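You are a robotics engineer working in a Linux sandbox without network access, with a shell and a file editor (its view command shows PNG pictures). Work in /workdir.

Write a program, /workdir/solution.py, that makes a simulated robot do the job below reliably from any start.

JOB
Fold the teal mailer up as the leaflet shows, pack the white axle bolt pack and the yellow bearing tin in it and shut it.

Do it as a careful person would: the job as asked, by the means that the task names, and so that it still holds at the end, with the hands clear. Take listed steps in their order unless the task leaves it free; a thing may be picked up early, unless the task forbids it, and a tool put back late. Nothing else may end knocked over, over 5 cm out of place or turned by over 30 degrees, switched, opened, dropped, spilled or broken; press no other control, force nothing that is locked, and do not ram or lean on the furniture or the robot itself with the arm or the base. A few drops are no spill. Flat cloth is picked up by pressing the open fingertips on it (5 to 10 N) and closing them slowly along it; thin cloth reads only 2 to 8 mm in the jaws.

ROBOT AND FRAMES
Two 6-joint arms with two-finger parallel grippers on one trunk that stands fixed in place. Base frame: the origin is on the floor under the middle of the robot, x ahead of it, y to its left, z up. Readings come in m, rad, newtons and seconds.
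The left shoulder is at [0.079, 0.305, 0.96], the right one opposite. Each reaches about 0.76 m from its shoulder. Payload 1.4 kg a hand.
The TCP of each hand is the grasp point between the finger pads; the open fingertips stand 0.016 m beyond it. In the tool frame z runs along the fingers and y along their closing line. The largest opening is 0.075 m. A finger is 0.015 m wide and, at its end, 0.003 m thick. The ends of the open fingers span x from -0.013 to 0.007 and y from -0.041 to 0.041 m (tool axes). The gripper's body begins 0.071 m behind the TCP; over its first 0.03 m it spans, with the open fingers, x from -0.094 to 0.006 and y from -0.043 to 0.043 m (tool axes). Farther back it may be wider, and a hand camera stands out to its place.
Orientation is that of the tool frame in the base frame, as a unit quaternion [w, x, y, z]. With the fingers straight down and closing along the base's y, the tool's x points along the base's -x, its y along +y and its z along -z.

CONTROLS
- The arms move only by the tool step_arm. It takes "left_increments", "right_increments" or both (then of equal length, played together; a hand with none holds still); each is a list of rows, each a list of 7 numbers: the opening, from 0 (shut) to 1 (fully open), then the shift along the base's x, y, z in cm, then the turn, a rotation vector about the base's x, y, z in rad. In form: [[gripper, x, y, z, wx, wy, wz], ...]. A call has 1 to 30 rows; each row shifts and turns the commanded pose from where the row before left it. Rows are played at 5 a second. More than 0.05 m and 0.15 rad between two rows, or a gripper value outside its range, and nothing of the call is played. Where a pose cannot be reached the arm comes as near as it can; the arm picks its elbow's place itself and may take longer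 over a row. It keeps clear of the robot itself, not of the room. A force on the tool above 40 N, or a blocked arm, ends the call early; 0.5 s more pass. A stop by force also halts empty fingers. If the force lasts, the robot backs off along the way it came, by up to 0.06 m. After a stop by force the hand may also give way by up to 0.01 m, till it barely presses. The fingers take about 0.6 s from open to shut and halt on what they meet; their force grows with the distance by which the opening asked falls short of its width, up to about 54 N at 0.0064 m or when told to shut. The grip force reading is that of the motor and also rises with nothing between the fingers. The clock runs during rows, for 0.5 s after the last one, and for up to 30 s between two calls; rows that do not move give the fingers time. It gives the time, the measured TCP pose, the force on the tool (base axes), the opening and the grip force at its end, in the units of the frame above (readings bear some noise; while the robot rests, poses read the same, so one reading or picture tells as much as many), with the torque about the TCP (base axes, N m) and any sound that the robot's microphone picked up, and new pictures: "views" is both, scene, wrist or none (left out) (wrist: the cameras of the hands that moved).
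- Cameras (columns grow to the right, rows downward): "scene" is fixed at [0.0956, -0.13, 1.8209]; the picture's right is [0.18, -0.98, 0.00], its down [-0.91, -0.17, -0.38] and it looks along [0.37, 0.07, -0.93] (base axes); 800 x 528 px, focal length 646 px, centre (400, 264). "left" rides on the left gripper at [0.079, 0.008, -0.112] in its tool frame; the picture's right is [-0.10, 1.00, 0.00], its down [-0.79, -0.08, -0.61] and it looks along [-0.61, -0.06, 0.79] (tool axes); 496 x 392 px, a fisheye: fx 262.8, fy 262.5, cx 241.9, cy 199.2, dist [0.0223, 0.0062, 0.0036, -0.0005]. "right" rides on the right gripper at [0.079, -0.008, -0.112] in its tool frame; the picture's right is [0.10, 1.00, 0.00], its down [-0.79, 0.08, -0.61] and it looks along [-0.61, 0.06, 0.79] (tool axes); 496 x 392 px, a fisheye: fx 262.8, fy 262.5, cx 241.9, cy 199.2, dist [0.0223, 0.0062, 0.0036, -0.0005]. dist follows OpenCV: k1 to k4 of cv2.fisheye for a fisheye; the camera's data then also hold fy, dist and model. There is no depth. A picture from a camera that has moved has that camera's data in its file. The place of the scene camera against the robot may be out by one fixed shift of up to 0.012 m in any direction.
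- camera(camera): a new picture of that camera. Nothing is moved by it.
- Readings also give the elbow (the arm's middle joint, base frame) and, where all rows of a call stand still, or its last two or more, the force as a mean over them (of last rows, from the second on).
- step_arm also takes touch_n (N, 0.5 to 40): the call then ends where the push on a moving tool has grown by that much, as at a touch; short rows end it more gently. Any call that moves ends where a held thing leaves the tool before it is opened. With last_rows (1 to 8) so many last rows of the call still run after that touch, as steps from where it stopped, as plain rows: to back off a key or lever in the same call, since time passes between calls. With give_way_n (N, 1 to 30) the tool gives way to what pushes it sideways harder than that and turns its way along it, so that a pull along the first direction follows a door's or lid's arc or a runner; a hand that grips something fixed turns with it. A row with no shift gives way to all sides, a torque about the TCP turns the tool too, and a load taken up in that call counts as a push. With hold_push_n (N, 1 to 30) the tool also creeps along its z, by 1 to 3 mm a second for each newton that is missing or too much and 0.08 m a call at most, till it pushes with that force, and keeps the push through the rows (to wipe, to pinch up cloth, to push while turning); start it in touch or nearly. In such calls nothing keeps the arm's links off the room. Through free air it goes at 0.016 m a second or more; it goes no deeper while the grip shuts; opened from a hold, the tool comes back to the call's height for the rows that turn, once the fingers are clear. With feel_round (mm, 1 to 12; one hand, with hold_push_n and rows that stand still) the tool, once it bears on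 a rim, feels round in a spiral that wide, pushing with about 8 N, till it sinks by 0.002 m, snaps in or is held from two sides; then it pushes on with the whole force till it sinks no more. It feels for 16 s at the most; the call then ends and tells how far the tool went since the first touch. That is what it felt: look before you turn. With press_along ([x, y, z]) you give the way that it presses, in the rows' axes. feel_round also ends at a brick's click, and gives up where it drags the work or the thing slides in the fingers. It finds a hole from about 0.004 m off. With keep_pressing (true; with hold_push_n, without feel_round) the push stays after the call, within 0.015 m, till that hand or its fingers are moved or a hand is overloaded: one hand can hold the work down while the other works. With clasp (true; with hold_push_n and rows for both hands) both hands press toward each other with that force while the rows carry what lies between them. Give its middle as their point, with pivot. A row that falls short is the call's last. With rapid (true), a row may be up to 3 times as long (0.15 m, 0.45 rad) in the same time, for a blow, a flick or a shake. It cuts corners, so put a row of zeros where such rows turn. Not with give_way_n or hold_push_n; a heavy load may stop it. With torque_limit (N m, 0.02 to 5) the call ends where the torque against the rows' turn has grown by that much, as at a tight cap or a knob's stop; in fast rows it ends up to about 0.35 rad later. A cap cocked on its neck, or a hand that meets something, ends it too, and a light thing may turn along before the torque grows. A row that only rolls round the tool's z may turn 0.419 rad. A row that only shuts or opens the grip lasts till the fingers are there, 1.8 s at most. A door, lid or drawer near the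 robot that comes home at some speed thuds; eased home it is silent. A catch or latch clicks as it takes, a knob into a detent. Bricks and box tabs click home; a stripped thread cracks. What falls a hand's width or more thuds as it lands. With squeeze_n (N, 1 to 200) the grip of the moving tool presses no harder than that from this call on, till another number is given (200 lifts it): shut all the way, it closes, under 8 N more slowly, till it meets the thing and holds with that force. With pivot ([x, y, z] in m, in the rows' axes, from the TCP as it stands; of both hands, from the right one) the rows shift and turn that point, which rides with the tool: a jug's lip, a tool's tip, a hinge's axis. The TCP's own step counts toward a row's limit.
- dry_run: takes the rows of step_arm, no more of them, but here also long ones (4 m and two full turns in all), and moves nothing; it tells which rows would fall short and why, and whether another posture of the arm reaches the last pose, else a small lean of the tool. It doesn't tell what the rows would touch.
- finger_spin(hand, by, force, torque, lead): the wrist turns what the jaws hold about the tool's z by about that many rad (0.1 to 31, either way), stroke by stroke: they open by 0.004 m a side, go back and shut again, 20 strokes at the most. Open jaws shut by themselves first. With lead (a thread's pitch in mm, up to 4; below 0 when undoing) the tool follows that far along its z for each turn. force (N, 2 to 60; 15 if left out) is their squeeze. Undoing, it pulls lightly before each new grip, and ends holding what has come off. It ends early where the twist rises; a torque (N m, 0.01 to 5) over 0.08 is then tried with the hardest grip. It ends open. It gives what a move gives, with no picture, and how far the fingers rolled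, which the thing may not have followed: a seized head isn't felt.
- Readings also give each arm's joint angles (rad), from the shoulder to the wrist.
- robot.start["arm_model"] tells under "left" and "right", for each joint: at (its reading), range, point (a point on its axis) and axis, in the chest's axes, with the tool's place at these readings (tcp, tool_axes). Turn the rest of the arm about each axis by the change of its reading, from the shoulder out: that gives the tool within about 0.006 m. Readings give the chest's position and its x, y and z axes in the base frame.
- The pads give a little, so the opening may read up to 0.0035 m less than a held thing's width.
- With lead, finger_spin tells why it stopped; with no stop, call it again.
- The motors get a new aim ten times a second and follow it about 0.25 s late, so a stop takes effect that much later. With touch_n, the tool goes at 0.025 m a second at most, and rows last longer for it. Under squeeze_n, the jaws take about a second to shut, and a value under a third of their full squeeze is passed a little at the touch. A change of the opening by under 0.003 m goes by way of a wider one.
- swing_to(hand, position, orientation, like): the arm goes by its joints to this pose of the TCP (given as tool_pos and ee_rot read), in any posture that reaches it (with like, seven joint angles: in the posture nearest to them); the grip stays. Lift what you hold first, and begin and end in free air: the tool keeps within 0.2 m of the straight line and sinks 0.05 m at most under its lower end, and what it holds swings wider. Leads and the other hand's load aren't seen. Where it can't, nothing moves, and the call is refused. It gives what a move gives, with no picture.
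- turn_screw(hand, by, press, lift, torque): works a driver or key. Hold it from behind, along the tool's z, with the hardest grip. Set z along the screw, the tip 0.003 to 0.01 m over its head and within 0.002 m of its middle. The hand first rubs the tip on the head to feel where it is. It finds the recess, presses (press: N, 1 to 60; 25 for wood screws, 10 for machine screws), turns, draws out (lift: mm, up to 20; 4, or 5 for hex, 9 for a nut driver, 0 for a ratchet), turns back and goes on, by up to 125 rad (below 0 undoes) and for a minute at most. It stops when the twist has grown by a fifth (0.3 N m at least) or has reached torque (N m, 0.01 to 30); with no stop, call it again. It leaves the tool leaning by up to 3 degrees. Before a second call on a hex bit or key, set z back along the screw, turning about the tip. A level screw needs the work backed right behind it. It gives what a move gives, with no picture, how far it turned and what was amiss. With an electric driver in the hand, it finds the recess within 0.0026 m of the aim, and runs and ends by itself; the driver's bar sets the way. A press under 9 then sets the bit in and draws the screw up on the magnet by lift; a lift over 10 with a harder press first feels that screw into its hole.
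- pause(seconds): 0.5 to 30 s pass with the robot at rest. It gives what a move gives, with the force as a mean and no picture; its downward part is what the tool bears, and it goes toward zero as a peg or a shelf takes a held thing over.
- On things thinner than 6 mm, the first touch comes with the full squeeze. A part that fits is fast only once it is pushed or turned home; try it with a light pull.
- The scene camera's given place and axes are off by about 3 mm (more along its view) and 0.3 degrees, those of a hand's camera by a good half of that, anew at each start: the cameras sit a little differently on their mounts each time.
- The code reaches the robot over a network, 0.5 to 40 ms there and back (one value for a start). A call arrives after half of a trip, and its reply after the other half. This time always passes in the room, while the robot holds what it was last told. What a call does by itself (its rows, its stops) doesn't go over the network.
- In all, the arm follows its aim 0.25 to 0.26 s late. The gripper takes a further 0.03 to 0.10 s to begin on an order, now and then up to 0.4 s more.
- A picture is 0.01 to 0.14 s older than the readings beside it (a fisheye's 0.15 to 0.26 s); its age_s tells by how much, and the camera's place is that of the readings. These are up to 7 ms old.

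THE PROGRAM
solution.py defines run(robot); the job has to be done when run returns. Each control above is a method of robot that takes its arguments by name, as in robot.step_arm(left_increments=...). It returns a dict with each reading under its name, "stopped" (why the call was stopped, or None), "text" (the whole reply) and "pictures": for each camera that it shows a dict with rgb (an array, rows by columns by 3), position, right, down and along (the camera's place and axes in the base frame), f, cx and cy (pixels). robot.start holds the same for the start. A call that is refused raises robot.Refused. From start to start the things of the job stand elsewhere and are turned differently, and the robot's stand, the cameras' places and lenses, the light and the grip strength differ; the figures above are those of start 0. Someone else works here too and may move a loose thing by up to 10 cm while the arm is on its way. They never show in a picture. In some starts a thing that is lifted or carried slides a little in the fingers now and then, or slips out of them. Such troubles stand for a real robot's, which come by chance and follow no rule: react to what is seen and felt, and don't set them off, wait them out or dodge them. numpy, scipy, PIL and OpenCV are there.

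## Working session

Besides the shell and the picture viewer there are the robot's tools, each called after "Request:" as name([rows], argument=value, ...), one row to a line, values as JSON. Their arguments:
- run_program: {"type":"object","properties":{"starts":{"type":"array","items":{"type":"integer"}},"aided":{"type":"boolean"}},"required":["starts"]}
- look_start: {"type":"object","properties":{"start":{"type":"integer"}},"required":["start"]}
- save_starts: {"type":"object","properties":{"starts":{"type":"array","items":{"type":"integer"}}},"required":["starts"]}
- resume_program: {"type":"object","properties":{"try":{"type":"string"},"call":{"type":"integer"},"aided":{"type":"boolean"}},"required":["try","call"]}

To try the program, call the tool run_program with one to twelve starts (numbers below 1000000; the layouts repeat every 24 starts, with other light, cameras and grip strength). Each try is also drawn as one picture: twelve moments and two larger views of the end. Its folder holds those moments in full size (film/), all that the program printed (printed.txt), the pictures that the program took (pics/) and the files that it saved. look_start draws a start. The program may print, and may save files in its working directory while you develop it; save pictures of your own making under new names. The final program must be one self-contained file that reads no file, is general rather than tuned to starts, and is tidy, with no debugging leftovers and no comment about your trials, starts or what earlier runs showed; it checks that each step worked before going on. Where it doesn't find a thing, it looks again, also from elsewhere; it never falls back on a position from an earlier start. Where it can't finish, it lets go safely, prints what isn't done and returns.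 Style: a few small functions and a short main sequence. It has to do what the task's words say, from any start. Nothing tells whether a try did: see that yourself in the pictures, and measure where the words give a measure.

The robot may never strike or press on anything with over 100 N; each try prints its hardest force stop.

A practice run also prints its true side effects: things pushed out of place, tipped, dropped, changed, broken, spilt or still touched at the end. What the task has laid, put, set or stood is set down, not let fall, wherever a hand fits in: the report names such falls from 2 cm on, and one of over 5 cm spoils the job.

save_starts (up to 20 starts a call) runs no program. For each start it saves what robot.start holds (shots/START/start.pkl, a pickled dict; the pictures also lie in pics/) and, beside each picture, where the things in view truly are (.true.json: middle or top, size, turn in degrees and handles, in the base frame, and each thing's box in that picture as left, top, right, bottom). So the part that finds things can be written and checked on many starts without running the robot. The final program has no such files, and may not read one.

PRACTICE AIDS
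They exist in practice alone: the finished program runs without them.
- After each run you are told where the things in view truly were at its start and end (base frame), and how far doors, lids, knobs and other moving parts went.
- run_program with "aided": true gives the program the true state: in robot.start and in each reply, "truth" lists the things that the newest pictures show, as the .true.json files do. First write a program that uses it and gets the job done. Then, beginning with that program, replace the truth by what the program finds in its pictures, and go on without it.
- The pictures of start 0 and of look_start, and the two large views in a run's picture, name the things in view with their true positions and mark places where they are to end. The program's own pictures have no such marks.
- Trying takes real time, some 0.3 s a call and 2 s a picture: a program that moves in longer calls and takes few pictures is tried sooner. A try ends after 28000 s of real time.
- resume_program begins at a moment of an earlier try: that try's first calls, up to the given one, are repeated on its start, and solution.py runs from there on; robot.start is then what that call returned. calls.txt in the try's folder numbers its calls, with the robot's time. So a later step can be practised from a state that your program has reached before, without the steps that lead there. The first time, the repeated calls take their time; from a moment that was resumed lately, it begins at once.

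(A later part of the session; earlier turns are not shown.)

```bash
cd /workdir && cat src/35_plan.py src/40_cell.py src/50_touch.py
```

```text
# ---------------------------------------------------------------- maps of the table

class Item(NamedTuple):
    name: str
    hand: str
    colour: str
    outline: list
    height: float

    @property
    def solid(self):
        return np.array([(x, y, z) for x, y in self.outline for z in (0, self.height)])


PACK = Item("white axle bolt pack", "right", "red", mirrored([(45, -22), (45, 22)]), 22)
TIN = Item("yellow bearing tin", "left", "yellow", [(27.5 * cos(a), 27.5 * sin(a)) for a in range(0, 360, 20)], 21)
GRID = 2.0
MAP_X, MAP_Y = np.arange(100, 900, GRID), np.arange(-760, 640, GRID)


def panel_solids(folds):
    return [apply(T, [(u, v, 0) for u, v in PANELS[name][3]]) for name, T in panel_poses(folds).items()]


class Map:
    """A picture redrawn onto the table top, with its colours told apart from that of the wood."""

    def __init__(self, view):
        self.eye = view.camera[:3, 3]
        x, y = np.meshgrid(MAP_X, MAP_Y, indexing="ij")
        pixels = view.pixels(np.dstack([x, y, 0 * x + TABLE]))
        self.seen = view.sample(view.hidden, pixels, 1) == 0
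        r, g, b = np.moveaxis(np.log(view.sample(view.rgb, pixels) + 6), 2, 0)
        warm = self.seen & (r > g) & (g > b + .18)
        red, yellow = (c - np.median(c[warm] if warm.any() else c) for c in (r - g, g - b))
        self.teal = view.sample(view.teal, pixels) > .08
        self.wood = (red < .2) & (yellow > -.13) & (yellow < .25) & ~self.teal
        self.marks = {"red": red > .33, "yellow": (yellow > .35) & (red < .25)}

    def front_edge(self):
        """The x at which the table top begins."""
        bare = (self.seen & ~self.teal)[:, abs(MAP_Y) < 420]
        share = (self.wood[:, abs(MAP_Y) < 420] & bare).sum(1) / (bare.sum(1) + 1)
        return MAP_X[np.cumsum((share - .5) * bare.any(1))[MAP_X < 450].argmin()]

    def silhouette(self, solids, place, half):
        shape = np.zeros((2 * half + 1, 2 * half + 1), np.uint8)
        for solid in solids:
            rays = apply(on_table(*place), solid) - self.eye
            shadow = self.eye[:2] + rays[:, :2] * (TABLE - self.eye[2]) / np.minimum(rays[:, 2:], -1)
            corners = ((shadow - place[:2])[:, ::-1] / GRID + half).clip(-999, 999)
            cv2.fillConvexPoly(shape, cv2.convexHull(np.int32(8 * corners)), 1, shift=3)
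        return shape

    def match(self, mask, solids, around, radius, yaws):
        """How well (up to 1) and at which x, y and yaw the solids' silhouette covers the mask best."""
        score = np.float32(np.where(mask, 1, -1) * self.seen)
        near = np.hypot(MAP_X[:, None] - around[0], MAP_Y - around[1]) < radius
        half = int(max(np.linalg.norm(solid, axis=1).max() for solid in solids) / GRID) + 20
        best = (-1, np.array([*around, 0]))
        for yaw in yaws:
            shape = self.silhouette(solids, np.array([*around, yaw]), half)
            template = 2 * np.float32(shape) - cv2.dilate(shape, np.ones((9, 9)))
            fit = near * cv2.filter2D(score, -1, template, borderType=cv2.BORDER_CONSTANT) / abs(template).sum()
            i, j = np.unravel_index(fit.argmax(), fit.shape)
            if fit[i, j] > best[0]:
                best = (fit[i, j], np.array([MAP_X[i], MAP_Y[j], yaw]))
        return best

    def mailer(self, folds, around, radius, yaws):
        solids = panel_solids(folds)
        _, place = self.match(self.teal, solids, around, radius, yaws)
        quality, place = self.match(self.teal, solids, place[:2], 40, place[2] + np.arange(-4, 5))
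        return place if quality > .4 else None

    def item(self, item):
        """The item's x, y and yaw, or None."""
        marks = cv2.morphologyEx(np.uint8(self.marks[item.colour] & self.seen), cv2.MORPH_CLOSE, np.ones((9, 9)))
        _, _, stats, centres = cv2.connectedComponentsWithStats(marks)
        seeds = [(MAP_X[int(i)], MAP_Y[int(j)]) for (j, i), area in zip(centres[1:], stats[1:, 4])
                 if area * GRID ** 2 > (150 if item is PACK else 1200) and 230 < MAP_X[int(i)] < 780]
        mask, yaws = ~self.wood & ~self.teal, np.arange(0, 180, 6) if item is PACK else [0]
        fits = [self.match(mask, [item.solid], seed, 45, yaws) for seed in seeds]
        fits = [self.match(mask, [item.solid], p[:2], 12, p[2] + np.arange(-4, 5, 2)) for _, p in fits]
        quality, place = max(fits, key=lambda fit: fit[0], default=(0, None))
        self.quality = quality  # dev
        return place if quality > .6 else None


# ---------------------------------------------------------------- what is known of hands and mailer

# One Kalman filter holds each arm's errors (joint zeros, foot, camera seat),
# the scene camera's shift, and the mailer's x, y and yaw.
ARM_SPREAD = [.6, .6, .8, 4, 3, 4.5, 16, 16, 9, 2, 2, 2]
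PART = {"left": slice(0, 12), "right": slice(12, 24), "scene": slice(24, 27), "mailer": slice(27, 30)}
PICTURE_NOISE = np.diag([1, 1, 1, .3, .3, .3]) ** 2
TOP = shift(0, 0, TABLE)


class Trouble(Exception):
    """A step has failed for good."""


class Cell:
    """The robot and the mailer: moves in true poses and learns from every picture."""

    def __init__(self, arms):
        self.arms, self.folds, self.edge, self.load = arms, {}, None, None
        self.state = np.zeros(30)
        self.spread = np.diag(np.array(2 * ARM_SPREAD + [8, 8, 8, 1, 1, 1], float) ** 2)
        for hand in HANDS:
            T = tip_at((400, -200 * SIDE[hand], 850), attitude(0, 0, 180))
            self.learn(self.effect(hand, T, T[:3, 3])[:3], np.zeros(3), np.eye(3) / 5 ** 2)

    @property
    def place(self):
        return self.state[PART["mailer"]]

    @property
    def box(self):
        return on_table(*self.place)

    @property
    def bench(self):
        """The x at which the mailer is worked on."""
        return max(398, self.edge + 100)

    def effect(self, hand, T, about):
        """How the arm's errors shift and turn the hand's camera round a point."""
        H = np.zeros((6, len(self.state)))
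        turns = [np.r_[np.radians(np.cross(axis, about - point)), axis] for axis, point in joint_axes(hand, T)]
        H[:, PART[hand]] = np.c_[np.transpose(turns), np.eye(6, 3), np.r_[T[:3, :3], np.zeros((3, 3))]]
        return H

    def learn(self, H, miss, known):
        gain = self.spread @ H.T @ np.linalg.solve(known @ H @ self.spread @ H.T + np.eye(len(H)), known)
        self.state = self.state + gain @ miss
        self.spread = self.spread - gain @ H @ self.spread

    def truly(self, hand, T):
        """Where the tool is when it reads T."""
        errors = self.state[PART[hand]]
        for (axis, point), angle in list(zip(joint_axes(hand, T), errors))[::-1]:
            T = turn(axis, angle, point) @ T
        return shift(errors[6:9]) @ T

    def reading_for(self, hand, wanted):
        T = wanted
        for _ in range(3):
            T = nudged(T, difference(wanted, self.truly(hand, T)))
        return T

    def tool(self, hand):
        return self.truly(hand, self.arms.tool(hand))

    def here(self, hand, opening=0, frame=None):
        """The waypoint at which the hand stands, in the box frame unless another is named."""
        return Stop(inverse(self.box if frame is None else frame) @ self.tool(hand), opening)

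    def command(self, hand, stop):
        T = self.reading_for(hand, stop.pose)
        return straining(hand, T, stop.force, apply(T, stop.point)), stop.opening

    def go(self, ways, step=35, frame=None, **options):
        """Moves the hands along lists of waypoints, which are given in the box frame unless another is named."""
        frame = self.box if frame is None else frame
        return self.arms.move({h: [self.command(h, stop.moved(frame)) for stop in way] for h, way in ways.items()},
                              step, **options)

    def fly(self, ways, frame=None):
        """Like go, for ways that end in free air; makes sure that the hands get there."""
        arrived = self.go(ways, frame=frame)
        self.arms.settle()
        if any([self.arms.regain(hand) for hand in ways]) or not arrived:
            self.go({hand: way[-1:] for hand, way in ways.items()}, frame=frame)

    def insist(self, stops, axes, slack, frame=None):
        """Leads the hands on till their fingertips lag by less than slack along the axes; gives the leads."""
        leads = {hand: np.zeros(3) for hand in stops}
        for _ in range(3):
            lags = {hand: (stop.tip - self.here(hand, 0, frame).tip) * axes for hand, stop in stops.items()}
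            if max(map(np.linalg.norm, lags.values())) < slack:
                break
            leads = {hand: leads[hand] + lags[hand].clip(-20, 20) for hand in stops}
            self.go({hand: [stop.moved(shift(leads[hand]))] * 2 for hand, stop in stops.items()}, 10, frame)
        return leads

    def grip(self, hand, opening, **options):
        self.arms.move({hand: [(self.arms.aim[hand], opening)]}, **options)

    def view(self, camera):
        self.arms.settle()
        view = View(self.arms.robot.camera(camera=camera)["pictures"][camera])
        seat = shift(self.state[PART[camera]][-3:])
        if camera in HANDS:
            seat = self.tool(camera) @ seat @ inverse(self.arms.tool(camera))
        view.camera = seat @ view.camera
        for hand in HANDS:
            hide_hand(view, hand, self.tool(hand), self.arms.width(hand), hand == camera)
        return view

    def moved(self, distance, angle, place=None):
        """Notes that the mailer may have moved by about so much, from its last place or from the given one."""
        part = PART["mailer"]
        self.state[part] = self.place if place is None else place
        self.spread[part, part] += np.diag([distance, distance, angle]) ** 2

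    def fit(self, camera, view, expected, loose, doubted):
        """The model drawn onto a view, as fit_mailer gives it, after a scan of each doubted crease."""
        seen, folds = self.box, dict(self.folds)
        loose = {**dict.fromkeys(self.folds, 1.5), **dict.fromkeys(doubted, 4), **loose}
        for sharp in (False, True)[:1 + bool(doubted)]:
            for name in doubted:
                folds[name] = scan_crease(view, seen, folds, name, self.folds.get(name, 0), sharp)
            reaches = REACHES[-4:] if sharp else REACHES[3 * (camera == "scene"):]
            seen, folds, share, known = fit_mailer(view, self.box, seen, folds, expected, loose, reaches)
        return seen, folds, share, known

    def look(self, camera, loose={}, doubted=()):
        """Fits the mailer in a new picture, with these creases loose or in doubt; tells whether it fits."""
        view = self.view(camera)
        if camera in HANDS:
            H, noise = -self.effect(camera, self.arms.tool(camera), self.box[:3, 3]), PICTURE_NOISE
        else:
            H, noise = -np.eye(6, 3) @ np.eye(30)[PART["scene"]], 4 * PICTURE_NOISE
        H[:, PART["mailer"]] = np.eye(6)[:, (0, 1, 5)]
        expected = H @ self.spread @ H.T + 6 * PICTURE_NOISE
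        seen, folds, share, known = self.fit(camera, view, expected, loose, doubted)
        if share < .7:
            wide = 16 * expected + H[:, PART["mailer"]] @ np.diag([20, 20, 6]) ** 2 @ H[:, PART["mailer"]].T
            again = self.fit(camera, view, wide, loose, doubted)
            if again[2] > max(.7, share + .1):
                (seen, folds, share, known), expected = again, wide
                self.moved(10, 3)
        self.note(camera, view, seen, folds, share)  # dev
        if share > .5:
            whole = difference(seen, self.box)
            miss = whole + np.linalg.solve(known + 1e-6 * np.eye(6), np.linalg.solve(expected, whole))
            self.learn(H, miss, np.linalg.solve(known @ noise + np.eye(6), known))
            self.folds = folds
        return share > .5

    def track(self, camera, loose={}, doubted=()):
        """Like look, but searches for the mailer where it has gone from its place or changed its shape."""
        if self.look(camera, loose, doubted):
            return
        known = self.state, self.spread
        standing = [name for name in ("back", "lid", "front") if name in self.folds and name not in doubted]
        for other in ("scene", *HANDS):
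            found = Map(self.view(other)).mailer(self.folds, self.place[:2], 150, self.place[2] + np.arange(-48, 49, 6))
            for place, doubts in ((found, doubted), (None, [*standing, *doubted])):
                self.state, self.spread = known[0].copy(), known[1].copy()
                self.moved(8, 3, place)
                if self.look(camera, loose, doubts) or other != camera and self.look(other, loose, doubts):
                    return
        raise Trouble("the mailer does not look as it should")

    def angle(self, camera, name, loose={}):
        """Measures a crease, whatever its angle may be."""
        self.track(camera, loose, [name])
        return self.folds[name]

    def shows(self, camera, folds):
        """Tells whether a new picture speaks for these folds rather than for the ones known so far."""
        view = self.view(camera)
        return cover(view, self.box, {**self.folds, **folds}) > cover(view, self.box, self.folds)

    def note(self, *what):  # dev
        pass  # dev


# ---------------------------------------------------------------- fingers on card

def finger_corners(opening, finger):
    """Points along the edges of one finger, or of both for finger 0, in the tool frame."""
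    up = np.arange(0, 61, 2.)
    back, thick = (np.interp(up, (0, 10, 20, 40, 60), t) for t in ((-4, -13, -22, -38, -58), (3, 5, 7, 11, 17)))
    sides = [s * (opening / 2 + thick) for s in (-1, 1)] if finger == 0 else \
        [finger * (opening / 2 + t) for t in (0 * thick, thick)]
    return np.vstack([np.c_[x, y, TIP - up] for x in (back, 0 * up + 6) for y in sides])


def pushing(panel, folds, place, A, opening=0, finger=0, newtons=0):
    """The waypoint at which a finger rests against a panel's outer face, its tip at that place."""
    T, tip = panel_poses(folds)[panel], np.array([0, finger * opening / 2, TIP])
    corners = finger_corners(opening, finger)
    local = apply(A, corners - tip) @ T[:3, :3] + (*place, 0)
    height = np.where(panel_at(local) >= 0, local[:, 2], -99)
    point = apply(T, (*place, -CARD / 2 - height.max()))
    return Stop(shift(point - apply(A, tip)) @ A, opening, newtons * T[:3, 2], corners[height.argmax()])


def scooping(panel, folds, place, A, opening, finger, depth, newtons):
    """The waypoint at which a panel's edge lies on the pad, depth from the fingertip."""
    T = panel_poses(folds)[panel]
    contact, normal = np.array([0, finger * opening / 2, TIP - depth]), -finger * A[:3, 1]
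    force = normal * newtons / max(normal @ T[:3, 2], .6)
    return Stop(shift(apply(T, (*place, -CARD / 2)) - apply(A, contact)) @ A, opening, force, contact)


def holding(place, A, opening=0, newtons=20):
    """The waypoint at which the fingertips press the card onto the table."""
    lowest = apply(A, finger_corners(opening, 0) - (0, 0, TIP))[:, 2].min()
    return at((*place, CARD - lowest), A, opening, 0, (0, 0, -newtons))


def press_down(cell, hand, hold):
    cell.go({hand: [hold.raised(10)]})
    cell.go({hand: [hold.raised(-2), hold]}, step=8)


def lift_off(cell, hand, hold, height=90):
    cell.go({hand: [hold.raised(-2), hold.raised(height)]}, step=20)


def sided(hand, *stops):
    """Waypoints laid out for the right hand on the right side, for this hand on its own side."""
    return [stop if hand == "right" else stop.mirrored() for stop in stops]


def other(hand):
    return HANDS[hand == "left"]


BESIDE = at((170, -40, 120), attitude(-10, 25, -45), 36)


def stand_by(cell, hands=HANDS):
    cell.fly({hand: sided(hand, BESIDE) for hand in hands})


def until(done, action, what, tries=3):
    """Repeats an action till its result is there."""
    for _ in range(tries):
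        action()
        if done():
            return
    raise Trouble(what)
```

```bash
cd /workdir && cat src/55_arrange.py src/90_main.py
```

```text
# ---------------------------------------------------------------- finding and carrying

ASIDE = {"left": 370, "right": -540}


def rest(cell, places=ASIDE, x=250):
    """Takes the hands, open and fingers down, high above the table's front edge at these y."""
    cell.fly({hand: [at((x, y, 215), attitude(0, 0, 180), JAW)] for hand, y in places.items()}, TOP)


def search(cell, hands, *views):
    """Maps of the table from the given views, then from one viewpoint after another."""
    yield from map(Map, views)
    yield Map(cell.view("scene"))
    for share, x in ((1, 250), (.4, 270), (.75, 330)):
        rest(cell, {hand: share * ASIDE[hand] for hand in hands}, x)
        for camera in ("scene", *hands):
            yield Map(cell.view(camera))


def survey(cell):
    """Finds the table's edge and the blank, and has both hands learn their errors by looking at it."""
    rest(cell)
    for table in search(cell, HANDS):
        cell.edge = cell.edge or table.front_edge()
        place = table.mailer({}, (450, -50), 330, np.arange(0, 360, 6))
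        if place is not None:
            cell.moved(20, 3, place)
            return calibrate(cell, 150)
    raise Trouble("the teal mailer was not found")


def calibrate(cell, height):
    for toward, lean, camera in ((-30, 5, -50), (0, 25, -80), (-70, 20, -10)):
        x, y = np.clip(cell.place[:2], (390, -70), (460, 70))
        stop = at((140, -20, height), attitude(toward, lean, camera), JAW)
        cell.go({hand: sided(hand, stop) for hand in HANDS}, frame=on_table(x, y, -90))
        for hand in HANDS:
            cell.track(hand)
    cell.look("scene")


def find(cell, item, *views):
    for table in search(cell, [item.hand], *views):
        place = table.item(item)
        if place is not None:
            return place
    raise Trouble(f"the {item.name} was not found")


def grasping(x, y, camera, floor=0):
    """The waypoint at which the fingers are round an item, leaning to the camera's side to clear the open lid."""
    return at((x - 3 * cos(camera), y - 3 * sin(camera), floor + 8), attitude(camera, 28, camera), JAW)


def homeward(hand, point):
    """The azimuth and the distance from a point to the foot of the hand's arm."""
    x, y = np.array([60, -300 * SIDE[hand]]) - point[:2]
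    return np.degrees(np.arctan2(y, x)), np.hypot(x, y)


def grasp_of(item, place):
    home, _ = homeward(item.hand, place)
    return grasping(*place[:2], home + (wrap(place[2] - home, 180) if item is PACK else 0))


def holds(cell, hand):
    return cell.arms.width(hand) > 15


def pick(cell, item):
    """Goes over the item, looks at it from there and grips it; gives the grasp."""
    hand, place = item.hand, find(cell, item)
    for _ in range(6):
        grasp = grasp_of(item, place)
        cell.go({hand: [grasp.raised(130), grasp.raised(80)]}, frame=TOP)
        seen = Map(cell.view(hand)).item(item)
        if seen is not None and np.linalg.norm(seen[:2] - place[:2]) < 25:
            grasp = grasp_of(item, seen)
            cell.go({hand: [grasp.raised(40), grasp]}, step=20, frame=TOP)
            cell.say(f"at {item.name[0]} {seen}", [hand])  # dev
            cell.grip(hand, 0, squeeze_n=200)
            grasp = grasp._replace(opening=0)
            cell.go({hand: [grasp.raised(14)]}, step=10, frame=TOP)
            if holds(cell, hand):
                cell.load = hand, grasp
                return grasp
            cell.go({hand: [grasp._replace(opening=JAW).raised(h) for h in (14, 14, 130)]}, frame=TOP)
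            seen = None
        place = find(cell, item) if seen is None else seen
    raise Trouble(f"the {item.name} could not be gripped")


def set_down(cell, hand, grasp, frame):
    """Lowers what the hand holds till it stands, lets go and rises."""
    cell.go({hand: [grasp._replace(opening=0).raised(h) for h in (8, -2, -2)]}, step=8, frame=frame)
    cell.say("down", [hand])  # dev
    free = grasp._replace(opening=min(JAW, cell.arms.width(hand) + 16))
    cell.go({hand: [free.raised(h) for h in (0, 0, 0, 0, 25, 50, 115)]}, frame=frame)
    cell.load = None


def carry_to(cell, item, spot):
    """Carries the item close above the table, first along one of its edges and then along the other."""
    x, y, _ = pick(cell, item).tip
    way = [grasping(spot[0], y, 180) if item is PACK else grasping(x, spot[1], 180), grasping(*spot, 180)]
    cell.go({item.hand: [stop._replace(opening=0).raised(14) for stop in way]}, step=25, frame=TOP)
    set_down(cell, item.hand, way[-1], TOP)


def park(cell, item):
    """Sets the item where it is out of the way of the blank and of the arms while they fold it."""
    spot = (cell.bench, -505) if item is PACK else (cell.bench + 180, 390)
    until(lambda: np.linalg.norm(find(cell, item, cell.view(item.hand))[:2] - spot) < 30,
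          lambda: carry_to(cell, item, spot), f"the {item.name} could not be set aside", 4)
    rest(cell, {item.hand: ASIDE[item.hand] * .6})


def bring_in(cell, item, inside):
    """Carries the item, close above the table, to the mailer's side, then over the wall onto its floor."""
    hand = item.hand
    inside = cell.spoil(item, inside)  # dev
    beside = inside.moved(shift(SIDE[hand] * 160, -10, -CARD))
    pick(cell, item)
    cell.track("scene")
    cell.go({hand: [beside.raised(14)]}, step=25)
    cell.load = hand, beside.moved(inverse(TOP) @ cell.box)
    cell.track("scene")
    if holds(cell, hand):
        cell.go({hand: [beside.raised(82), inside.raised(79), inside.raised(8)]}, step=25)
        set_down(cell, hand, inside, cell.box)
    else:
        cell.load = None
        cell.go({hand: [beside._replace(opening=JAW).raised(h) for h in (14, 14, 130)]})


def shift_inside(cell, item, place, inside):
    """Grips the item where it lies in the mailer and sets it down at its proper spot."""
    grasp = grasping(*place[:2], -90 + (wrap(place[2] + 90, 180) if item is PACK else 0), CARD)
    around = grasp._replace(opening=2 * item.solid[:, 1].max() + 19)
    cell.go({item.hand: [around.raised(115), around.raised(40), around]}, step=20)
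    cell.grip(item.hand, 0)
    set_down(cell, item.hand, inside, cell.box)


def place_in_box(cell, item):
    """The item's u, v and yaw."""
    view = cell.view(item.hand)
    view.hide(apply(cell.box, block((-98, 98), (-66, -58), (0, 62))))
    x, y, yaw = find(cell, item, view)
    return np.array([*apply(inverse(cell.box), (x, y, TABLE))[:2], yaw - cell.place[2]])


def stow(cell, item):
    """Sets the item on the mailer's floor, on its hand's side, clear of where the wings and the tuck flap will go."""
    inside = grasping(36 * SIDE[item.hand], 5, -90, CARD)._replace(opening=0)
    place = None
    for _ in range(5):
        if place is None or (abs(place[:2]) > (98, 61.5)).any():
            bring_in(cell, item, inside)
        else:
            shift_inside(cell, item, place, inside)
        place = place_in_box(cell, item)
        cell.say(f"packed {place.round()} {cell.truth(item)}", [item.hand])  # dev
        outline = apply(on_table(*place), item.solid)
        if abs(outline[:, 0]).max() < 84 and outline[:, 1].min() > -43 and place[1] < 50:
            return cell.go({item.hand: [inside.moved(shift(SIDE[item.hand] * 160, -10, 127))._replace(opening=JAW)]})
    raise Trouble(f"the {item.name} does not lie right in the mailer")


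# ---------------------------------------------------------------- laying the blank straight

MIDDLE = np.array([0, 86, 0])
PADS = [(u, v, CARD) for u, v in [(0, 264)] + mirrored([(193, 0), (123, -86), (123, 86), (108, 192), (55, -90)])]


def stroke(cell, goal, angle):
    """The blank's poses while it turns by up to angle toward the goal, and the best two places to press it at."""
    left = wrap(goal[2] - cell.place[2])
    start = apply(cell.box, MIDDLE)
    end = apply(on_table(*goal), MIDDLE) if abs(left) < angle else np.array([max(408, cell.edge + 145), 0, TABLE])
    swing = np.clip(left, -angle, angle)
    poses = [shift(start + t * (end - start)) @ turn(W, cell.place[2] + t * swing) @ shift(-MIDDLE)
             for t in np.linspace(0, 1, 5)]
    x, y = np.moveaxis([apply(T, PADS)[:, :2] for T in poses], 2, 0)
    room = np.minimum(x - max(cell.edge + 20, 260), 660 - x).min(0)
    apart = (y[:, :, None] - y[:, None]).min(0) - 170
    margin = np.minimum(np.minimum(room[:, None], room), apart / 2) + apart / 20
    pair = np.unravel_index(margin.argmax(), margin.shape)
    return margin.max(), poses, dict(zip(HANDS, pair))


def reaching(hand, point):
    """Fingers down, the hand leaning toward its arm's foot the more the farther the point is."""
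    home, distance = homeward(hand, point)
    return attitude(home, np.interp(distance, (330, 640), (0, 36)), 180)


def drag(cell, poses, pads):
    """Presses a fingertip of each hand on the blank and slides it through the poses."""
    ways, world = {}, np.eye(4)
    for hand, pad in pads.items():
        path = np.array([apply(T, PADS[pad]) for T in poses])
        pull = 4.5 * (path[-1] - path[0]) / max(np.linalg.norm(path[-1] - path[0]), 6)
        ways[hand] = [at(p, reaching(hand, p), force=pull * (i > 0) + (0, 0, -10)) for i, p in enumerate(path)]
    cell.go({hand: [way[0].raised(90), way[0].raised(12)] for hand, way in ways.items()}, frame=world)
    cell.go({hand: [way[0].raised(0), way[0]] for hand, way in ways.items()}, step=8, frame=world)
    cell.say("pressed")  # dev
    cell.go({hand: way[1:] + way[-1:] for hand, way in ways.items()}, step=14, frame=world)
    cell.insist({hand: way[-1] for hand, way in ways.items()}, (1, 1, 0), 5, world)
    cell.say("dragged")  # dev
    cell.fly({hand: [way[-1]._replace(force=(0, 0, -4)), way[-1].raised(10), way[-1].raised(90)]
              for hand, way in ways.items()}, world)
    cell.moved(10, 4, (*poses[-1][:2, 3], yaw_of(poses[-1])))


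def start_place(cell):
    """Where the hands can get at the blank's front wall."""
    return np.array([max(426, cell.edge + 108), -15, -92])


def misplacement(cell):
    """How far the blank is from there, as a share of what is allowed."""
    return max(abs(wrap(cell.place - start_place(cell), np.array([9999, 9999, 360]))) / (18, 32, 7))


def lay_straight(cell):
    """Slides and turns the blank until its front wall faces the robot."""
    for attempt in range(10):
        cell.track("scene")
        if misplacement(cell) < (.7 if attempt < 6 else 1):
            return calibrate(cell, 90)
        plans = [stroke(cell, start_place(cell), angle) for angle in (62, 45, 30)]
        drag(cell, *next((plan for plan in plans if plan[0] > 10), plans[-1])[1:])
    raise Trouble("the blank could not be laid straight")


# ---------------------------------------------------------------- the job

STEPS = (
    ("find the mailer", survey),
    ("set the pack aside", park, PACK),
    ("set the tin aside", park, TIN),
    ("lay the blank straight", lay_straight),
    ("fold the front wall", fold_front),
    ("fold the back wall", fold_back),
    ("fold the right ears and wall", build_side, "right"),
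    ("fold the left ears and wall", build_side, "left"),
    ("pack the axle bolt pack", stow, PACK),
    ("pack the bearing tin", stow, TIN),
    ("fold the wings and the tuck flap", fold_flaps),
    ("shut the lid", shut),
)


def give_up(cell):
    """Sets down what is carried, lets go of the card and lifts the hands clear."""
    if cell.load:
        set_down(cell, *cell.load, TOP)
    for hand in HANDS:
        free = cell.here(hand, min(JAW, cell.arms.width(hand) + 25))
        cell.go({hand: [free, free, free, withdrawn(free, 90, free.opening)]}, squeeze_n=200)
    rest(cell)


def run(robot):
    cell = Cell(Arms(robot))
    for done, (_, step, *details) in enumerate(STEPS):
        try:
            step(cell, *details)
        except (Trouble, robot.Refused) as trouble:
            print(f"Stopped: {trouble}. Not done:", "; ".join(name for name, *_ in STEPS[done:]))
            return give_up(cell)
    print("The mailer is folded, packed and shut.")
```

```bash
cd /workdir && cat src/60_fold.py
```

```text
# ---------------------------------------------------------------- front and back wall

def prying(angle, width, opening, newtons=0, lever=0):
    """The waypoint at which the hand, astride the front wall, has rocked by angle on its inner fingertip."""
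    toe = np.array([40, -52, CARD])
    T = turn(U, -angle, toe) @ tip_at(toe, attitude(-90, 2.3, 0), -width / 2)
    return Stop(T, opening, (0, 0, -newtons), (0, lever, TIP))


def pry_front(cell):
    """Pinches the front wall between its edge and the floor and rocks it up, which leaves a gap under it."""
    cell.go({"right": [prying(0, 73, JAW).raised(h) for h in (40, 10)]})
    pressed = cell.go({"right": [prying(0, 73, JAW), prying(0, 73, JAW, 18, -8)]}, step=8)
    cell.say("pressed", ["right"], ["front"], -1)  # dev
    pinch = [prying(0, 70, 0, 18, lever) for lever in np.linspace(-8, -28, 12)]
    rocked = pressed and cell.go({"right": pinch}, squeeze_n=13)
    cell.say("shut", ["right"], ["front"], -1)  # dev
    rocked = rocked and cell.go({"right": [prying(26, 69, 0, 20, -36)] * 6}, step=5)
    cell.say("rocked", ["right"], ["front"], -1, "right")  # dev
    free = prying(26 * rocked, JAW, JAW, 18 * rocked, -36)
    cell.go({"right": [free, free, free.eased(), prying(5, JAW, JAW).raised(40)]}, squeeze_n=200)
    cell.moved(3, 1)
    return rocked


def push_front(cell, low):
    """Slips a finger under the front wall and folds it: to upright while it lies low, else well past that."""
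    hold, scoop = holding((-52, 5), attitude(180, 35, -110), 0, 16), attitude(-80, 38, 0)
    entry = [at((22, v, w), scoop, 40, 1) for v, w in ((-132, 40), (-132, 9), (-111, 8))]
    arc = [scooping("front", {"front": a}, (22, -120.5), scoop, 40, 1, 11, 5) for a in (22, 36, 50)]
    arc += [pushing("front", {"front": a}, (22, -108), attitude(toward, lean, 0), 40, 1, newtons)
            for a, toward, lean, newtons in ((65, -80, 38, 6), (82, -65, 36, 6), (100, -50, 32, 6), (120, -35, 29, 6),
                                             (136, -25, 28, 7), (146, -25, 28, 12))]
    under = entry[1:] if cell.folds["front"] < 25 else [entry[1].raised(6)]
    arc, retreat = (arc[:6], arc[4:1:-1]) if low else (arc, arc[7:2:-1])
    cell.go({"left": [hold.raised(80), hold.raised(70)], "right": [entry[0].raised(40), entry[0]]})
    press_down(cell, "left", hold)
    cell.go({"right": under + arc}, step=8)
    cell.arms.wait(2 if low else 15)
    cell.say("held", HANDS, ["front"], 1, "right")  # dev
    cell.go({"right": [stop.eased() for stop in retreat] + [retreat[-1].raised(70)]}, step=10)
    lift_off(cell, "left", hold)
    cell.folds["front"] = 42 if low else 85
    cell.moved(8, 3)


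def fold_front(cell):
    """Folds the front wall so far that it springs back to upright."""
    enough = 80
    for _ in range(10):
        cell.fly({"left": sided("left", BESIDE), "right": [prying(5, JAW, JAW).raised(70)]})
        angle = cell.angle("right", "front")
        if angle > enough:
            return stand_by(cell)
        if angle < 28 and misplacement(cell) > 1:
            rest(cell)
            lay_straight(cell)
        elif angle >= 28 or pry_front(cell):
            cell.track("right", {"front": 5})
            push_front(cell, angle < 37)
        enough = 73 if angle > 60 else enough
    raise Trouble("the front wall does not stand")


def outward(grip, angle):
    """A grip on the front wall that has leant it outward by angle."""
    return grip.moved(turn(U, angle, np.array([0, -61.5, CARD / 2])))


def take_front(cell, hand, lean=30, angle=86, height=30):
    """Grips the front wall beside the notch and holds it at that angle; gives the grip."""
    grip, = sided(hand, outward(at((45, -61.5, height), attitude(0, lean, 0)), 90 - angle))
    hover = grip._replace(opening=36).raised(60)
    for _ in range(3):
        cell.fly({hand: [hover]})
        cell.track(hand, {"front": 3})
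        cell.go({hand: [hover, hover.raised(-60)]})
        cell.grip(hand, 0)
        if 1 < cell.arms.width(hand) < 6:
            cell.folds["front"] = angle
            return grip
        let_go(cell, hand, grip)
    raise Trouble("the front wall could not be gripped")


def let_go(cell, hand, grip, height=70):
    grasp = grip._replace(opening=36)
    cell.go({hand: [grip, grasp, grasp, grasp.raised(height)]})


def slide_to(cell, hand, grip, y, yaw, newtons=0):
    """Slides the gripped mailer along the bench to y and yaw, and presses it down there."""
    place = (cell.bench, y, yaw)
    cell.go({hand: [grip.raised(2)]}, step=20, frame=on_table(*place))
    cell.go({hand: [grip, grip.plus(0, 0, -newtons)]}, step=8, frame=on_table(*place))
    cell.moved(4, 2, place)
    cell.look(hand, {"front": 3})


ROD = attitude(0, 70, -90)


def behind_lid(angle, newtons, radius=130, A=ROD, u=82, rub=0):
    """The waypoint at which the right hand's shut fingers, coming from the side, bear on the back of the lid."""
    stop = at((u, 61.5 + radius * cos(angle), radius * sin(angle)), A)
    return stop.plus(*apply(turn(U, angle), (0, -rub, newtons)))


def reach_under_lid(cell):
    """Lays the mailer askew and, while the lid lies flat, tilts it by its front wall to get a finger under that."""
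    grip = take_front(cell, "left")
    slide_to(cell, "left", grip, 25, -107)
    if cell.folds.get("back", 0) < 25:
        cell.go({"left": [grip.moved(turn(V, -12, np.array([-221.5, 0, 0])))],
                 "right": [at((180, 190, w), ROD) for w in (70, 23)]}, step=15)
        cell.go({"right": [at((78, 190, 23), ROD)]}, step=15)
        cell.say("under", HANDS, ["front", "back"], 0)  # dev
        cell.go({"left": [grip.raised(4)]}, step=8)
    else:
        cell.go({"right": [behind_lid(11, 0).moved(shift(100, 0, h)) for h in (50, 0)] + [behind_lid(11, 0)]})
    let_go(cell, "left", grip.raised(4))
    cell.say("free", HANDS, ["front", "back", "lid", "right wing"], 0, "right")  # dev


def raise_back(cell):
    """Lifts the back wall by the lid as far as the hand on the floor allows."""
    hold = holding((-28, 9), attitude(268, 26, 180), 0, 15)
    cell.go({"left": [hold.raised(80), hold.raised(25)]})
    cell.go({"left": [hold.raised(-2), hold], "right": [behind_lid(11, 1)]}, step=6)
    cell.go({"right": [behind_lid(a, 2.3) for a in (28, 46, 64, 82, 95, 104)]}, step=10)
    cell.arms.wait(8)
    cell.say("raised", HANDS, ["back", "lid", "right wing"], 0, "scene")  # dev
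    cell.go({"right": [behind_lid(a, 0) for a in (85, 60, 35)]}, step=12)
    lift_off(cell, "left", hold)
    cell.folds["back"] = 54
    cell.moved(6, 3)


def push_back(cell):
    """Folds the back wall well past upright, from where it springs back; rubbing down the lid keeps the mailer put."""
    hold = holding((-188, -5), attitude(190, 38, 190), 75, 16)
    arc = [behind_lid(a, n, r, attitude(0, lean, -90), 76, rub) for a, n, rub, r, lean in (
        (35, 0, 0, 125, 70), (55, 0, 0, 122, 70), (74, 1, .8, 116, 68), (90, 2, 1.8, 108, 65), (104, 2.7, 2.4, 98, 62),
        (118, 3.2, 2.6, 87, 58), (132, 4, 2, 78, 55), (146, 8, 0, 76, 52))]
    cell.go({"left": [hold.raised(90)]})
    press_down(cell, "left", hold)
    cell.go({"right": arc}, step=10)
    cell.arms.wait(15)
    cell.say("held", HANDS, ["back", "lid", "right wing", "left wing", "right back ear", "front"], 0, "scene")  # dev
    away = behind_lid(72, 0, 95)
    cell.go({"right": [stop.eased() for stop in arc[:2:-1]] + [away, away.moved(shift(110, 0, 20))]}, step=15)
    lift_off(cell, "left", hold)
    cell.folds.update({"back": 88, "left back ear": -16, "right back ear": -16})


def fold_back(cell):
    for _ in range(4):
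        reach_under_lid(cell)
        if cell.folds.get("back", 0) < 45:
            raise_back(cell)
            cell.track("left", {"front": 3, "back": 6, "lid": 4}, ["back"])
        if cell.folds["back"] > 30:
            push_back(cell)
        else:
            cell.go({"right": [behind_lid(30, 0).moved(shift(100, 0, 20))]})
        stand_by(cell)
        cell.moved(6, 3)
        cell.track("scene", {"lid": 2}, ["back"])
        cell.track("right", {"front": 3, "back": 4, "right front ear": 6, "right back ear": 6})
        if cell.folds["back"] > 80:
            return
    raise Trouble("the back wall does not stand")


# ---------------------------------------------------------------- ears and side walls

def nudge_back(cell, hand):
    """Drags the back wall upright again by its ear's upper edge; the crease's friction keeps it there."""
    A = attitude(-55, 54, -140)
    path = [at((87, v, w), A, force=force) for v, w, force in (
        (20, 80, (0, 0, 0)), (50, 68, (0, 0, 0)), (50, 54, (0, 0, -3)), (30, 47, (0, -1.5, -3.5)), (22, 68, (0, 0, 0)))]
    cell.go({hand: sided(hand, path[0].moved(shift(70, 0, 0)), *path[:2])})
    cell.go({hand: sided(hand, *path[2:])}, step=8)
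    cell.go({hand: sided(hand, path[-1].moved(shift(110, -20, 10)))})
    cell.folds["back"] = 88


def ear_push(wall, wall_angle, angle, newtons):
    """The waypoint at which the shut fingers have swept the wall's ear round by angle."""
    if wall == "front":
        place, A = (137, -84), attitude(5, 45, 5)
    else:
        toward, lean = (np.interp(angle, (90, 130), ends) for ends in ((-25, -38), (56, 65)))
        place, A = (139, 84), attitude(toward, lean, -120)
    ear = f"right {wall} ear"
    return pushing(ear, {wall: wall_angle, ear: angle}, place, A, 0, 0, newtons)


def fold_ear(cell, hand, wall):
    """Sweeps an ear round till it nearly lies against its wall, from where it springs back to square."""
    ear, wall_angle = f"{hand} {wall} ear", cell.folds[wall]
    start = cell.folds.get(ear, 0) - 22
    entry = ear_push(wall, wall_angle, start, 0)
    sweep = [ear_push(wall, wall_angle - (wall == "back") * max(0, a - 100) / 4, a, min(2, (a - start) / 30))
             for a in np.arange(152, start, -20)[::-1]]
    cell.go({hand: sided(hand, entry.moved(shift(45, 0, 40)), entry.moved(shift(35, 0, 0)), entry)})
    cell.go({hand: sided(hand, *sweep)}, step=10)
    cell.arms.wait(10)
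    cell.say("held", [hand], [wall, ear], 0, hand)  # dev
    back = [ear_push(wall, wall_angle, a, 0) for a in (140, 110, 75)]
    cell.go({hand: sided(hand, *back, back[-1].moved(shift(70, 0, 50)))}, step=20)
    cell.folds[ear] = 95
    if wall == "back" and other(hand) + " outer" not in cell.folds:
        cell.folds.update({"back": 73, hand + " wing": 10})


def side_attitude(lean):
    return turn(U, 24) @ attitude(0, lean, -90)


def side_push(outer, over, lean, opening, newtons):
    """The waypoint at which the inner finger pushes on the inner wall, which is bent over by that much."""
    folds = {"right outer": outer, "right top": over / 2, "right inner": over / 2}
    return pushing("right inner", folds, (203, -22), side_attitude(lean), opening, 1, newtons)


def rolling(over):
    """The waypoint at which one finger has turned the inner wall by over, the other one backing the outer wall."""
    top = min(90, .7 * over)
    T = panel_poses({"right outer": 90, "right top": top, "right inner": over - top})["right inner"]
    inner, outer = apply(T, (204, -22, -CARD / 2)), np.array([100.5, -22, 22])
    gap = inner - outer
    lean = np.degrees(np.arctan2(gap[2], -gap[0])) * np.clip((185 - over) / 40, 0, 1) - np.clip(over - 150, 0, 10)
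    force = (2.5 * T[:3, 0] + 4 * T[:3, 2]) * np.clip((175 - over) / 80, 0, 1)
    return at(inner, side_attitude(lean), np.linalg.norm(gap), 1, force)


def seat_tabs(cell, hand, grip):
    """Pinches the double wall and rocks the hand inward, which draws the inner wall down until its tabs click."""
    clicks = cell.arms.clicks
    for rocks in (((-8, 0), (-16, 5), (4, 0), (-20, 9)), ((6, 0), (-22, 11)), ((6, 0), (-24, 13))):
        for lean, push in rocks:
            cell.go({hand: sided(hand, *[at((94, -22, 22), side_attitude(lean), 0, 0, (0, 0, -push))] * 4)}, step=8)
            cell.say(f"seat {lean}", [hand], [hand + n for n in (" outer", " top", " inner")], SIDE[hand], hand if push else None)  # dev
        if cell.arms.clicks > clicks:
            break
        grip = outward(grip, 3)
        cell.go({other(hand): [grip.plus(0, 0, -12)]}, step=5)
    tip, free = cell.here(hand).tip, cell.here(hand, 40)
    upright, = sided(hand, at(tip * (SIDE[hand], 1, 1), side_attitude(0), 40))
    cell.go({hand: [cell.here(hand), free, free, free, upright, upright.raised(90)]})


def raise_side(cell, hand, grip):
    """Tilts the mailer to get a finger under the side and lifts that against the ears; tells whether it stands."""
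    holder = other(hand)
    pivot = -SIDE[hand] * (98 if cell.folds.get(holder + " outer") else 221.5)
    cell.go({holder: [grip.moved(turn(V, -SIDE[hand] * 10, np.array([pivot, 0, 0])))],
             hand: sided(hand, at((255, -22, 60), side_attitude(52)), at((255, -22, 20), side_attitude(52)))}, step=20)
    names = [hand + n for n in (" outer", " top", " inner", " front ear", " back ear")] + ["back", "front"]  # dev
    cell.say("tilted", HANDS, names[:3], 0, hand)  # dev
    cell.go({hand: sided(hand, at((188, -22, 20), side_attitude(52)))}, step=15)
    cell.go({holder: [grip, grip.plus(0, 0, -12)]}, step=8)
    cell.say("down", HANDS, names, 0, hand)  # dev
    if cell.miss(hand): cell.go({hand: sided(hand, at((255, -22, 20), side_attitude(52)), at((255, -22, 60), side_attitude(52)))})  # dev
    stages = ((22, 15, 52, 0, 1), (48, 18, 52, 0, 1.5), (72, 18, 52, 0, 1.8), (90, 25, 52, 30, 2.5),
              (91, 58, 48, 62, 3.5))
    cell.go({hand: sided(hand, *[side_push(*stage) for stage in stages])}, step=10)
    cell.say("up", [hand], names, SIDE[hand], hand)  # dev
    if cell.shows(hand, {hand + " outer": 90, hand + " top": 35, hand + " inner": 15}):
        return True
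    stand_by(cell, [hand])
    cell.moved(10, 3)
    cell.track(hand, {"front": 3, "back": 3})
    return False


def build_side(cell, hand):
    holder = other(hand)
    grip = take_front(cell, holder, 36)
    slide_to(cell, holder, grip, 0, -90, 12)
    cell.track(hand, {"front": 2, "back": 4, hand + " front ear": 6, hand + " back ear": 6})
    for wall in ("front", "back"):
        until(lambda: cell.angle(hand, f"{hand} {wall} ear", {wall: 5}) > 75, lambda: fold_ear(cell, hand, wall),
              f"the {hand} {wall} ear does not stay folded")
    nudge_back(cell, hand)
    cell.say("ears", HANDS, None, 0, hand)  # dev
    clicks = cell.arms.clicks
    grip = outward(grip, max(0, cell.folds["front"] - 88))
    if not any(raise_side(cell, hand, grip) for _ in range(3)):
        raise Trouble(f"the {hand} wall could not be lifted")
    cell.go({hand: sided(hand, *map(rolling, (85, 105, 125, 145, 160, 160)))}, step=6)
    cell.say("rolled", [hand], [hand + n for n in (" outer", " top", " inner")], SIDE[hand], hand)  # dev
    seat_tabs(cell, hand, grip)
    let_go(cell, holder, grip)
    stand_by(cell)
    cell.say("side", [], None, 0, "scene")  # dev
    if cell.arms.clicks == clicks:
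        raise Trouble(f"the {hand} wall's tabs did not click home")
    cell.folds.update({hand + " outer": 90, hand + " top": 82, hand + " inner": 98})
    cell.moved(5, 2)
    cell.track(hand, {"front": 3, "back": 3})
```

```bash
cd /workdir && cat src/70_shut.py
```

```text
# ---------------------------------------------------------------- shutting

UPRIGHT = {"back": 90}
CAUGHT = 63  # the lid springs back from beyond this angle unless its flap is inside the front wall


def turning(panel, grip, angle, lid=0):
    """The waypoint at which a grip on a panel of the upright lid has folded that panel by angle."""
    folded = panel_poses({**UPRIGHT, "lid": lid, panel: angle})[panel]
    return grip.moved(folded @ inverse(panel_poses(UPRIGHT)[panel]))


def withdrawn(stop, distance, opening):
    return Stop(stop.pose @ shift(0, 0, -distance), opening)


def curling(angle, gap=0, u=124):
    """The waypoint at which one fingertip has folded the wing by angle, the other one backing the lid."""
    T = panel_poses({**UPRIGHT, "right wing": angle})["right wing"]
    tip = apply(T, (u, 192, -CARD / 2 - gap))
    opening = 63 - tip[1] + np.interp(angle, (105, 140), (16, 0))
    newtons = np.interp(angle, (55, 90, 115, 135, 160), (0, 3.5, 6, 5, 2.5))
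    return at(tip, attitude(0, 58, 0), opening, 1, newtons * T[:3, 2] * (1, .5, 0))


def fold_wing(cell, hand):
    """Turns a wing halfway in a pinch, then squeezes it toward the lid, from where it springs back to square."""
    grip = at((112, 61.5, 132), attitude(0, 55, 0))
    arc = [turning("right wing", grip, a) for a in range(0, 106, 15)]
    cell.go({hand: sided(hand, withdrawn(grip, 55, 50), withdrawn(grip, 0, 50))})
    cell.grip(hand, 0)
    names = [hand + " wing", "lid", "back", "tuck"]  # dev
    cell.go({hand: sided(hand, *arc, arc[-1], arc[-1], arc[-1])}, step=20)
    cell.say("turned", HANDS, names, 0, hand)  # dev
    release, entry = arc[6:3:-1] + [withdrawn(arc[4], d, 30) for d in (0, 0, 50)], curling(50, 12)
    cell.go({hand: sided(hand, *release, withdrawn(entry, 45, entry.opening), entry)}, step=25)
    cell.go({hand: sided(hand, *map(curling, range(60, 157, 8)))}, step=5)
    cell.arms.wait(10)
    cell.say("curled", [hand], names, SIDE[hand], hand)  # dev
    back = [curling(a, gap, 119).eased() for a, gap in ((140, 0), (125, 0), (110, 0), (95, 0), (80, 8))]
    cell.go({hand: sided(hand, *back, withdrawn(back[-1], 70, back[-1].opening))}, step=15)
    cell.folds[hand + " wing"] = 88


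def crease_tuck(cell):
    """Bends the tuck flap only so far that it keeps the spring which will hold the lid shut."""
    grip = at((56, 61.5, 203), attitude(0, 26, 0))
    arc = [turning("tuck", grip, a, 2 - a / 18) for a in range(0, 91, 15)]
    around = withdrawn(grip, 0, 56)
    cell.go({"right": [around.moved(shift(90, 0, 0)), around]})
    cell.grip("right", 0)
    cell.go({"right": arc}, step=18)
    cell.arms.wait(10)
    cell.say("turned", HANDS, ["tuck", "lid", "back"], 0, "right")  # dev
    loose = turning("tuck", grip, 54, 5)
    cell.go({"right": [loose] + [withdrawn(loose, d, 30) for d in (0, 0, 45)] + [BESIDE.raised(80)]}, step=20)
    cell.folds["tuck"] = 54
    cell.say("free", HANDS, ["tuck", "lid", "back"], 0, "right")  # dev


def fork(lid, tuck, finger, force=(0, 0, 0), opening=None, tilt=None):
    """The waypoint astride the crease between lid and tuck flap: fingertip 1 lies on the flap, or -1 on the lid."""
    poses = panel_poses({**UPRIGHT, "lid": lid, "tuck": tuck})
    tips = {-1: apply(poses["lid"], (35, 204, -CARD)), 1: apply(poses["tuck"], (35, 276.5, -CARD))}
    opening = opening or np.linalg.norm(tips[1] - tips[-1])
    tilt = max(-52, lid + tuck / 2 - 90) if tilt is None else tilt
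    A = turn(U, tilt) @ attitude(0, np.interp(lid, (16, 73, 79), (48, 30, 25)), 0)
    stop = at(tips[finger], A, opening, finger, force)
    return stop._replace(pose=stop.pose @ shift(-6, 0, 0), point=(6, *stop.point[1:]))


def pinch_corner(cell):
    """Presses the tuck flap down past square, then pinches it against the lid; tells whether it is held so."""
    ajar = max(0, cell.folds["lid"] - 4)

    def astride(lid, tuck, back=0, down=0, opening=JAW):
        return fork(ajar + lid, tuck, 1, apply(turn(U, ajar), (0, back, -down)), opening)

    entry = astride(-2, 44)
    press = [astride(*stage) for stage in ((3, 52, -.3, 0), (10, 60, -.4, .8), (16, 70, -.1, 1.8), (17, 80, .4, 2.7),
                                           (15, 92, 1.3, 3.7), (11, 104, 1.5, 4.2))]
    watching = at((70, -60 - ajar, 130), attitude(-80, 50, -80), JAW).mirrored()
    cell.go({"left": [watching], "right": [entry.moved(shift(u, 8, 14)) for u in (110, 0)]})
    cell.go({"right": [entry] + press}, step=6)
    cell.say("pressed", ["right"], ["tuck", "lid"], 1, "right")  # dev
    if cell.here("right").tip[2] > press[-1].tip[2] - 12:
        lead = shift(cell.insist({"right": press[-1]}, (0, 1, 1), 5)["right"])
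        pinch = [astride(11, 104, 1.3, 3.7, opening).moved(lead) for opening in (69, 62, 55)]
        cell.go({"right": pinch + [astride(11, 108, .8, 3, None), astride(12, 115, 0, 1.5, None)]}, step=8)
        cell.folds.update(lid=ajar + 11, tuck=112)
        cell.moved(5, 2)
        cell.say(f"pinched {lead[:3, 3].round()}", ["right"], ["tuck", "lid"], 1)  # dev
        if cell.look("left", {"lid": 4}, ["tuck"]) and cell.folds["tuck"] > 80:
            return True
    here = cell.here("right", JAW)
    cell.go({"right": [here, here, withdrawn(here, 90, JAW)]}, step=15)
    return False


def lowering(lid):
    return fork(lid, 115, 1, (0, 0, -1.5 - lid / 40))


def tuck_in(cell):
    """Lowers the pinched lid, which may drag the mailer along, till the flap is inside the front wall."""
    names = ["tuck", "lid", "back", "front", "left wing", "right wing"]  # dev
    halfway = [lowering(lid) for lid in (22, 36, 50) if lid > cell.folds["lid"]]
    cell.go({"left": [BESIDE.mirrored()], "right": halfway}, step=16)
    cell.folds["lid"] = max(48, cell.folds["lid"])
    cell.moved(5, 2)
    cell.look("left", {"lid": 5, "tuck": 5})
    if cell.botch(): return  # dev
    cell.go({"right": [lowering(62), lowering(73)]}, step=16)
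    cell.say("in", ["right"], names, 1, "right")  # dev
    cell.go({"right": [fork(75, 100, -1, (0, 0, -5), 51, 20), fork(79, 100, -1, (0, 0, -5.5), 58, 0)]}, step=12)
    cell.say("upright", ["right"], names, -1, "right")  # dev


def press_lid(cell):
    if cell.botched(): return  # dev
    home = fork(90, 90, -1, (0, 0, -8), 58, -8)
    above = home.raised(130)._replace(opening=JAW)
    if cell.folds["lid"] > CAUGHT:
        cell.go({"right": [home.raised(70), home.raised(30)]})
    cell.go({"right": [home, home]}, step=6)
    cell.arms.wait(15)
    cell.say("home", ["right"], None, -1)  # dev
    cell.go({"right": [home.eased(), home.raised(30)]}, step=10)
    cell.go({"right": [above, above.moved(shift(120, 0, 0))]})
    cell.say("shut", ["right"], ["lid", "tuck"], 0, "right")  # dev


def step_back(cell, holder, grip):
    let_go(cell, holder, grip, 40)
    cell.go({holder: sided(holder, at((170, -70, 90), attitude(0, 35, -20), 36))})
    stand_by(cell, [holder] if holder == "left" else HANDS)


def fold_flap(cell, hand, name, least, fold):
    """Folds a flap of the upright lid till it stays at the least angle, as seen from the front against the room."""
    tip, opening = ((90, -20, 200), JAW) if name == "tuck" else ((25, -30, 135), 0)
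    eye = at(tip, attitude(-90, 35, -90), opening)

    def folded():
        cell.fly({hand: sided(hand, BESIDE, eye.moved(shift(0, -25, 0)), eye)})
        angle = cell.angle(hand, name, {"lid": 3})
        cell.fly({hand: sided(hand, eye.moved(shift(0, -25, 0)), BESIDE)})
        cell.look(hand, {"lid": 2})
        return angle > least

    if not folded():
        until(folded, fold, f"the {name} does not stay folded", 4)


def fold_flaps(cell):
    """Folds the lid's wings and its tuck flap, and turns the mailer so that the right hand gets at their corner."""
    for hand in HANDS:
        holder = other(hand)
        grip = take_front(cell, holder, 42, 88, 38)
        slide_to(cell, holder, grip, 20 * SIDE[hand], -90 - 15 * SIDE[hand], 10)
        cell.track("scene", {"back": 2, "lid": 2})
        fold_flap(cell, hand, hand + " wing", 82, lambda: fold_wing(cell, hand))
        if hand == "right":
            fold_flap(cell, hand, "tuck", 42, lambda: crease_tuck(cell))
            slide_to(cell, holder, grip, 40, -116)
        step_back(cell, holder, grip)
    cell.track("right", {"back": 3, "lid": 4, "tuck": 5})


def lid_angle(cell):
    """Measures the lid from the side, where it shows whether the tuck flap is in or out."""
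    cell.fly({"left": [BESIDE.mirrored()], "right": [at((170, -30, 130), attitude(-10, 50, -60))]})
    cell.moved(8, 3)
    cell.folds.update(lid=45, tuck=68)
    cell.say("end", [], None, 0, "scene")  # dev
    if cell.angle("right", "lid", {"front": 3, "tuck": 8}) > CAUGHT:
        cell.folds.update(lid=90, tuck=90)
        cell.angle("right", "lid", {"front": 3})
    return cell.folds["lid"]


def shut(cell):
    for _ in range(5):
        if cell.folds["lid"] > CAUGHT:
            press_lid(cell)
        elif pinch_corner(cell):
            tuck_in(cell)
            press_lid(cell)
        lid = lid_angle(cell)
        if lid > 82:
            return
        if lid < 16:
            fold_flaps(cell)
    raise Trouble("the lid does not stay shut")
```

```bash
cd /workdir && ls runs | tail -5; ls runs/066* | head -20; d=$(ls -d runs/066*); ls $d/*103* | head; sed -n 70,100p $(ls -d $d/*103*)/calls.txt | cut -c1-260
```

```text
066_start94
066_start95
066_start96
066_start97
066_start98
runs/066_start100:
calls.txt
film
film.png
pics
printed.txt
solution.py

runs/066_start101:
calls.txt
film
film.png
pics
printed.txt
solution.py

runs/066_start102:
calls.txt
film
film.png
runs/066_start100:
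calls.txt
film
film.png
pics
printed.txt
solution.py

runs/066_start101:
calls.txtls: cannot access 'runs/066_start98/*103*': No such file or directory
ls: cannot access 'runs/066_start98/*103*': No such file or directory
sed: read error on runs/066_start100: Is a directory
```

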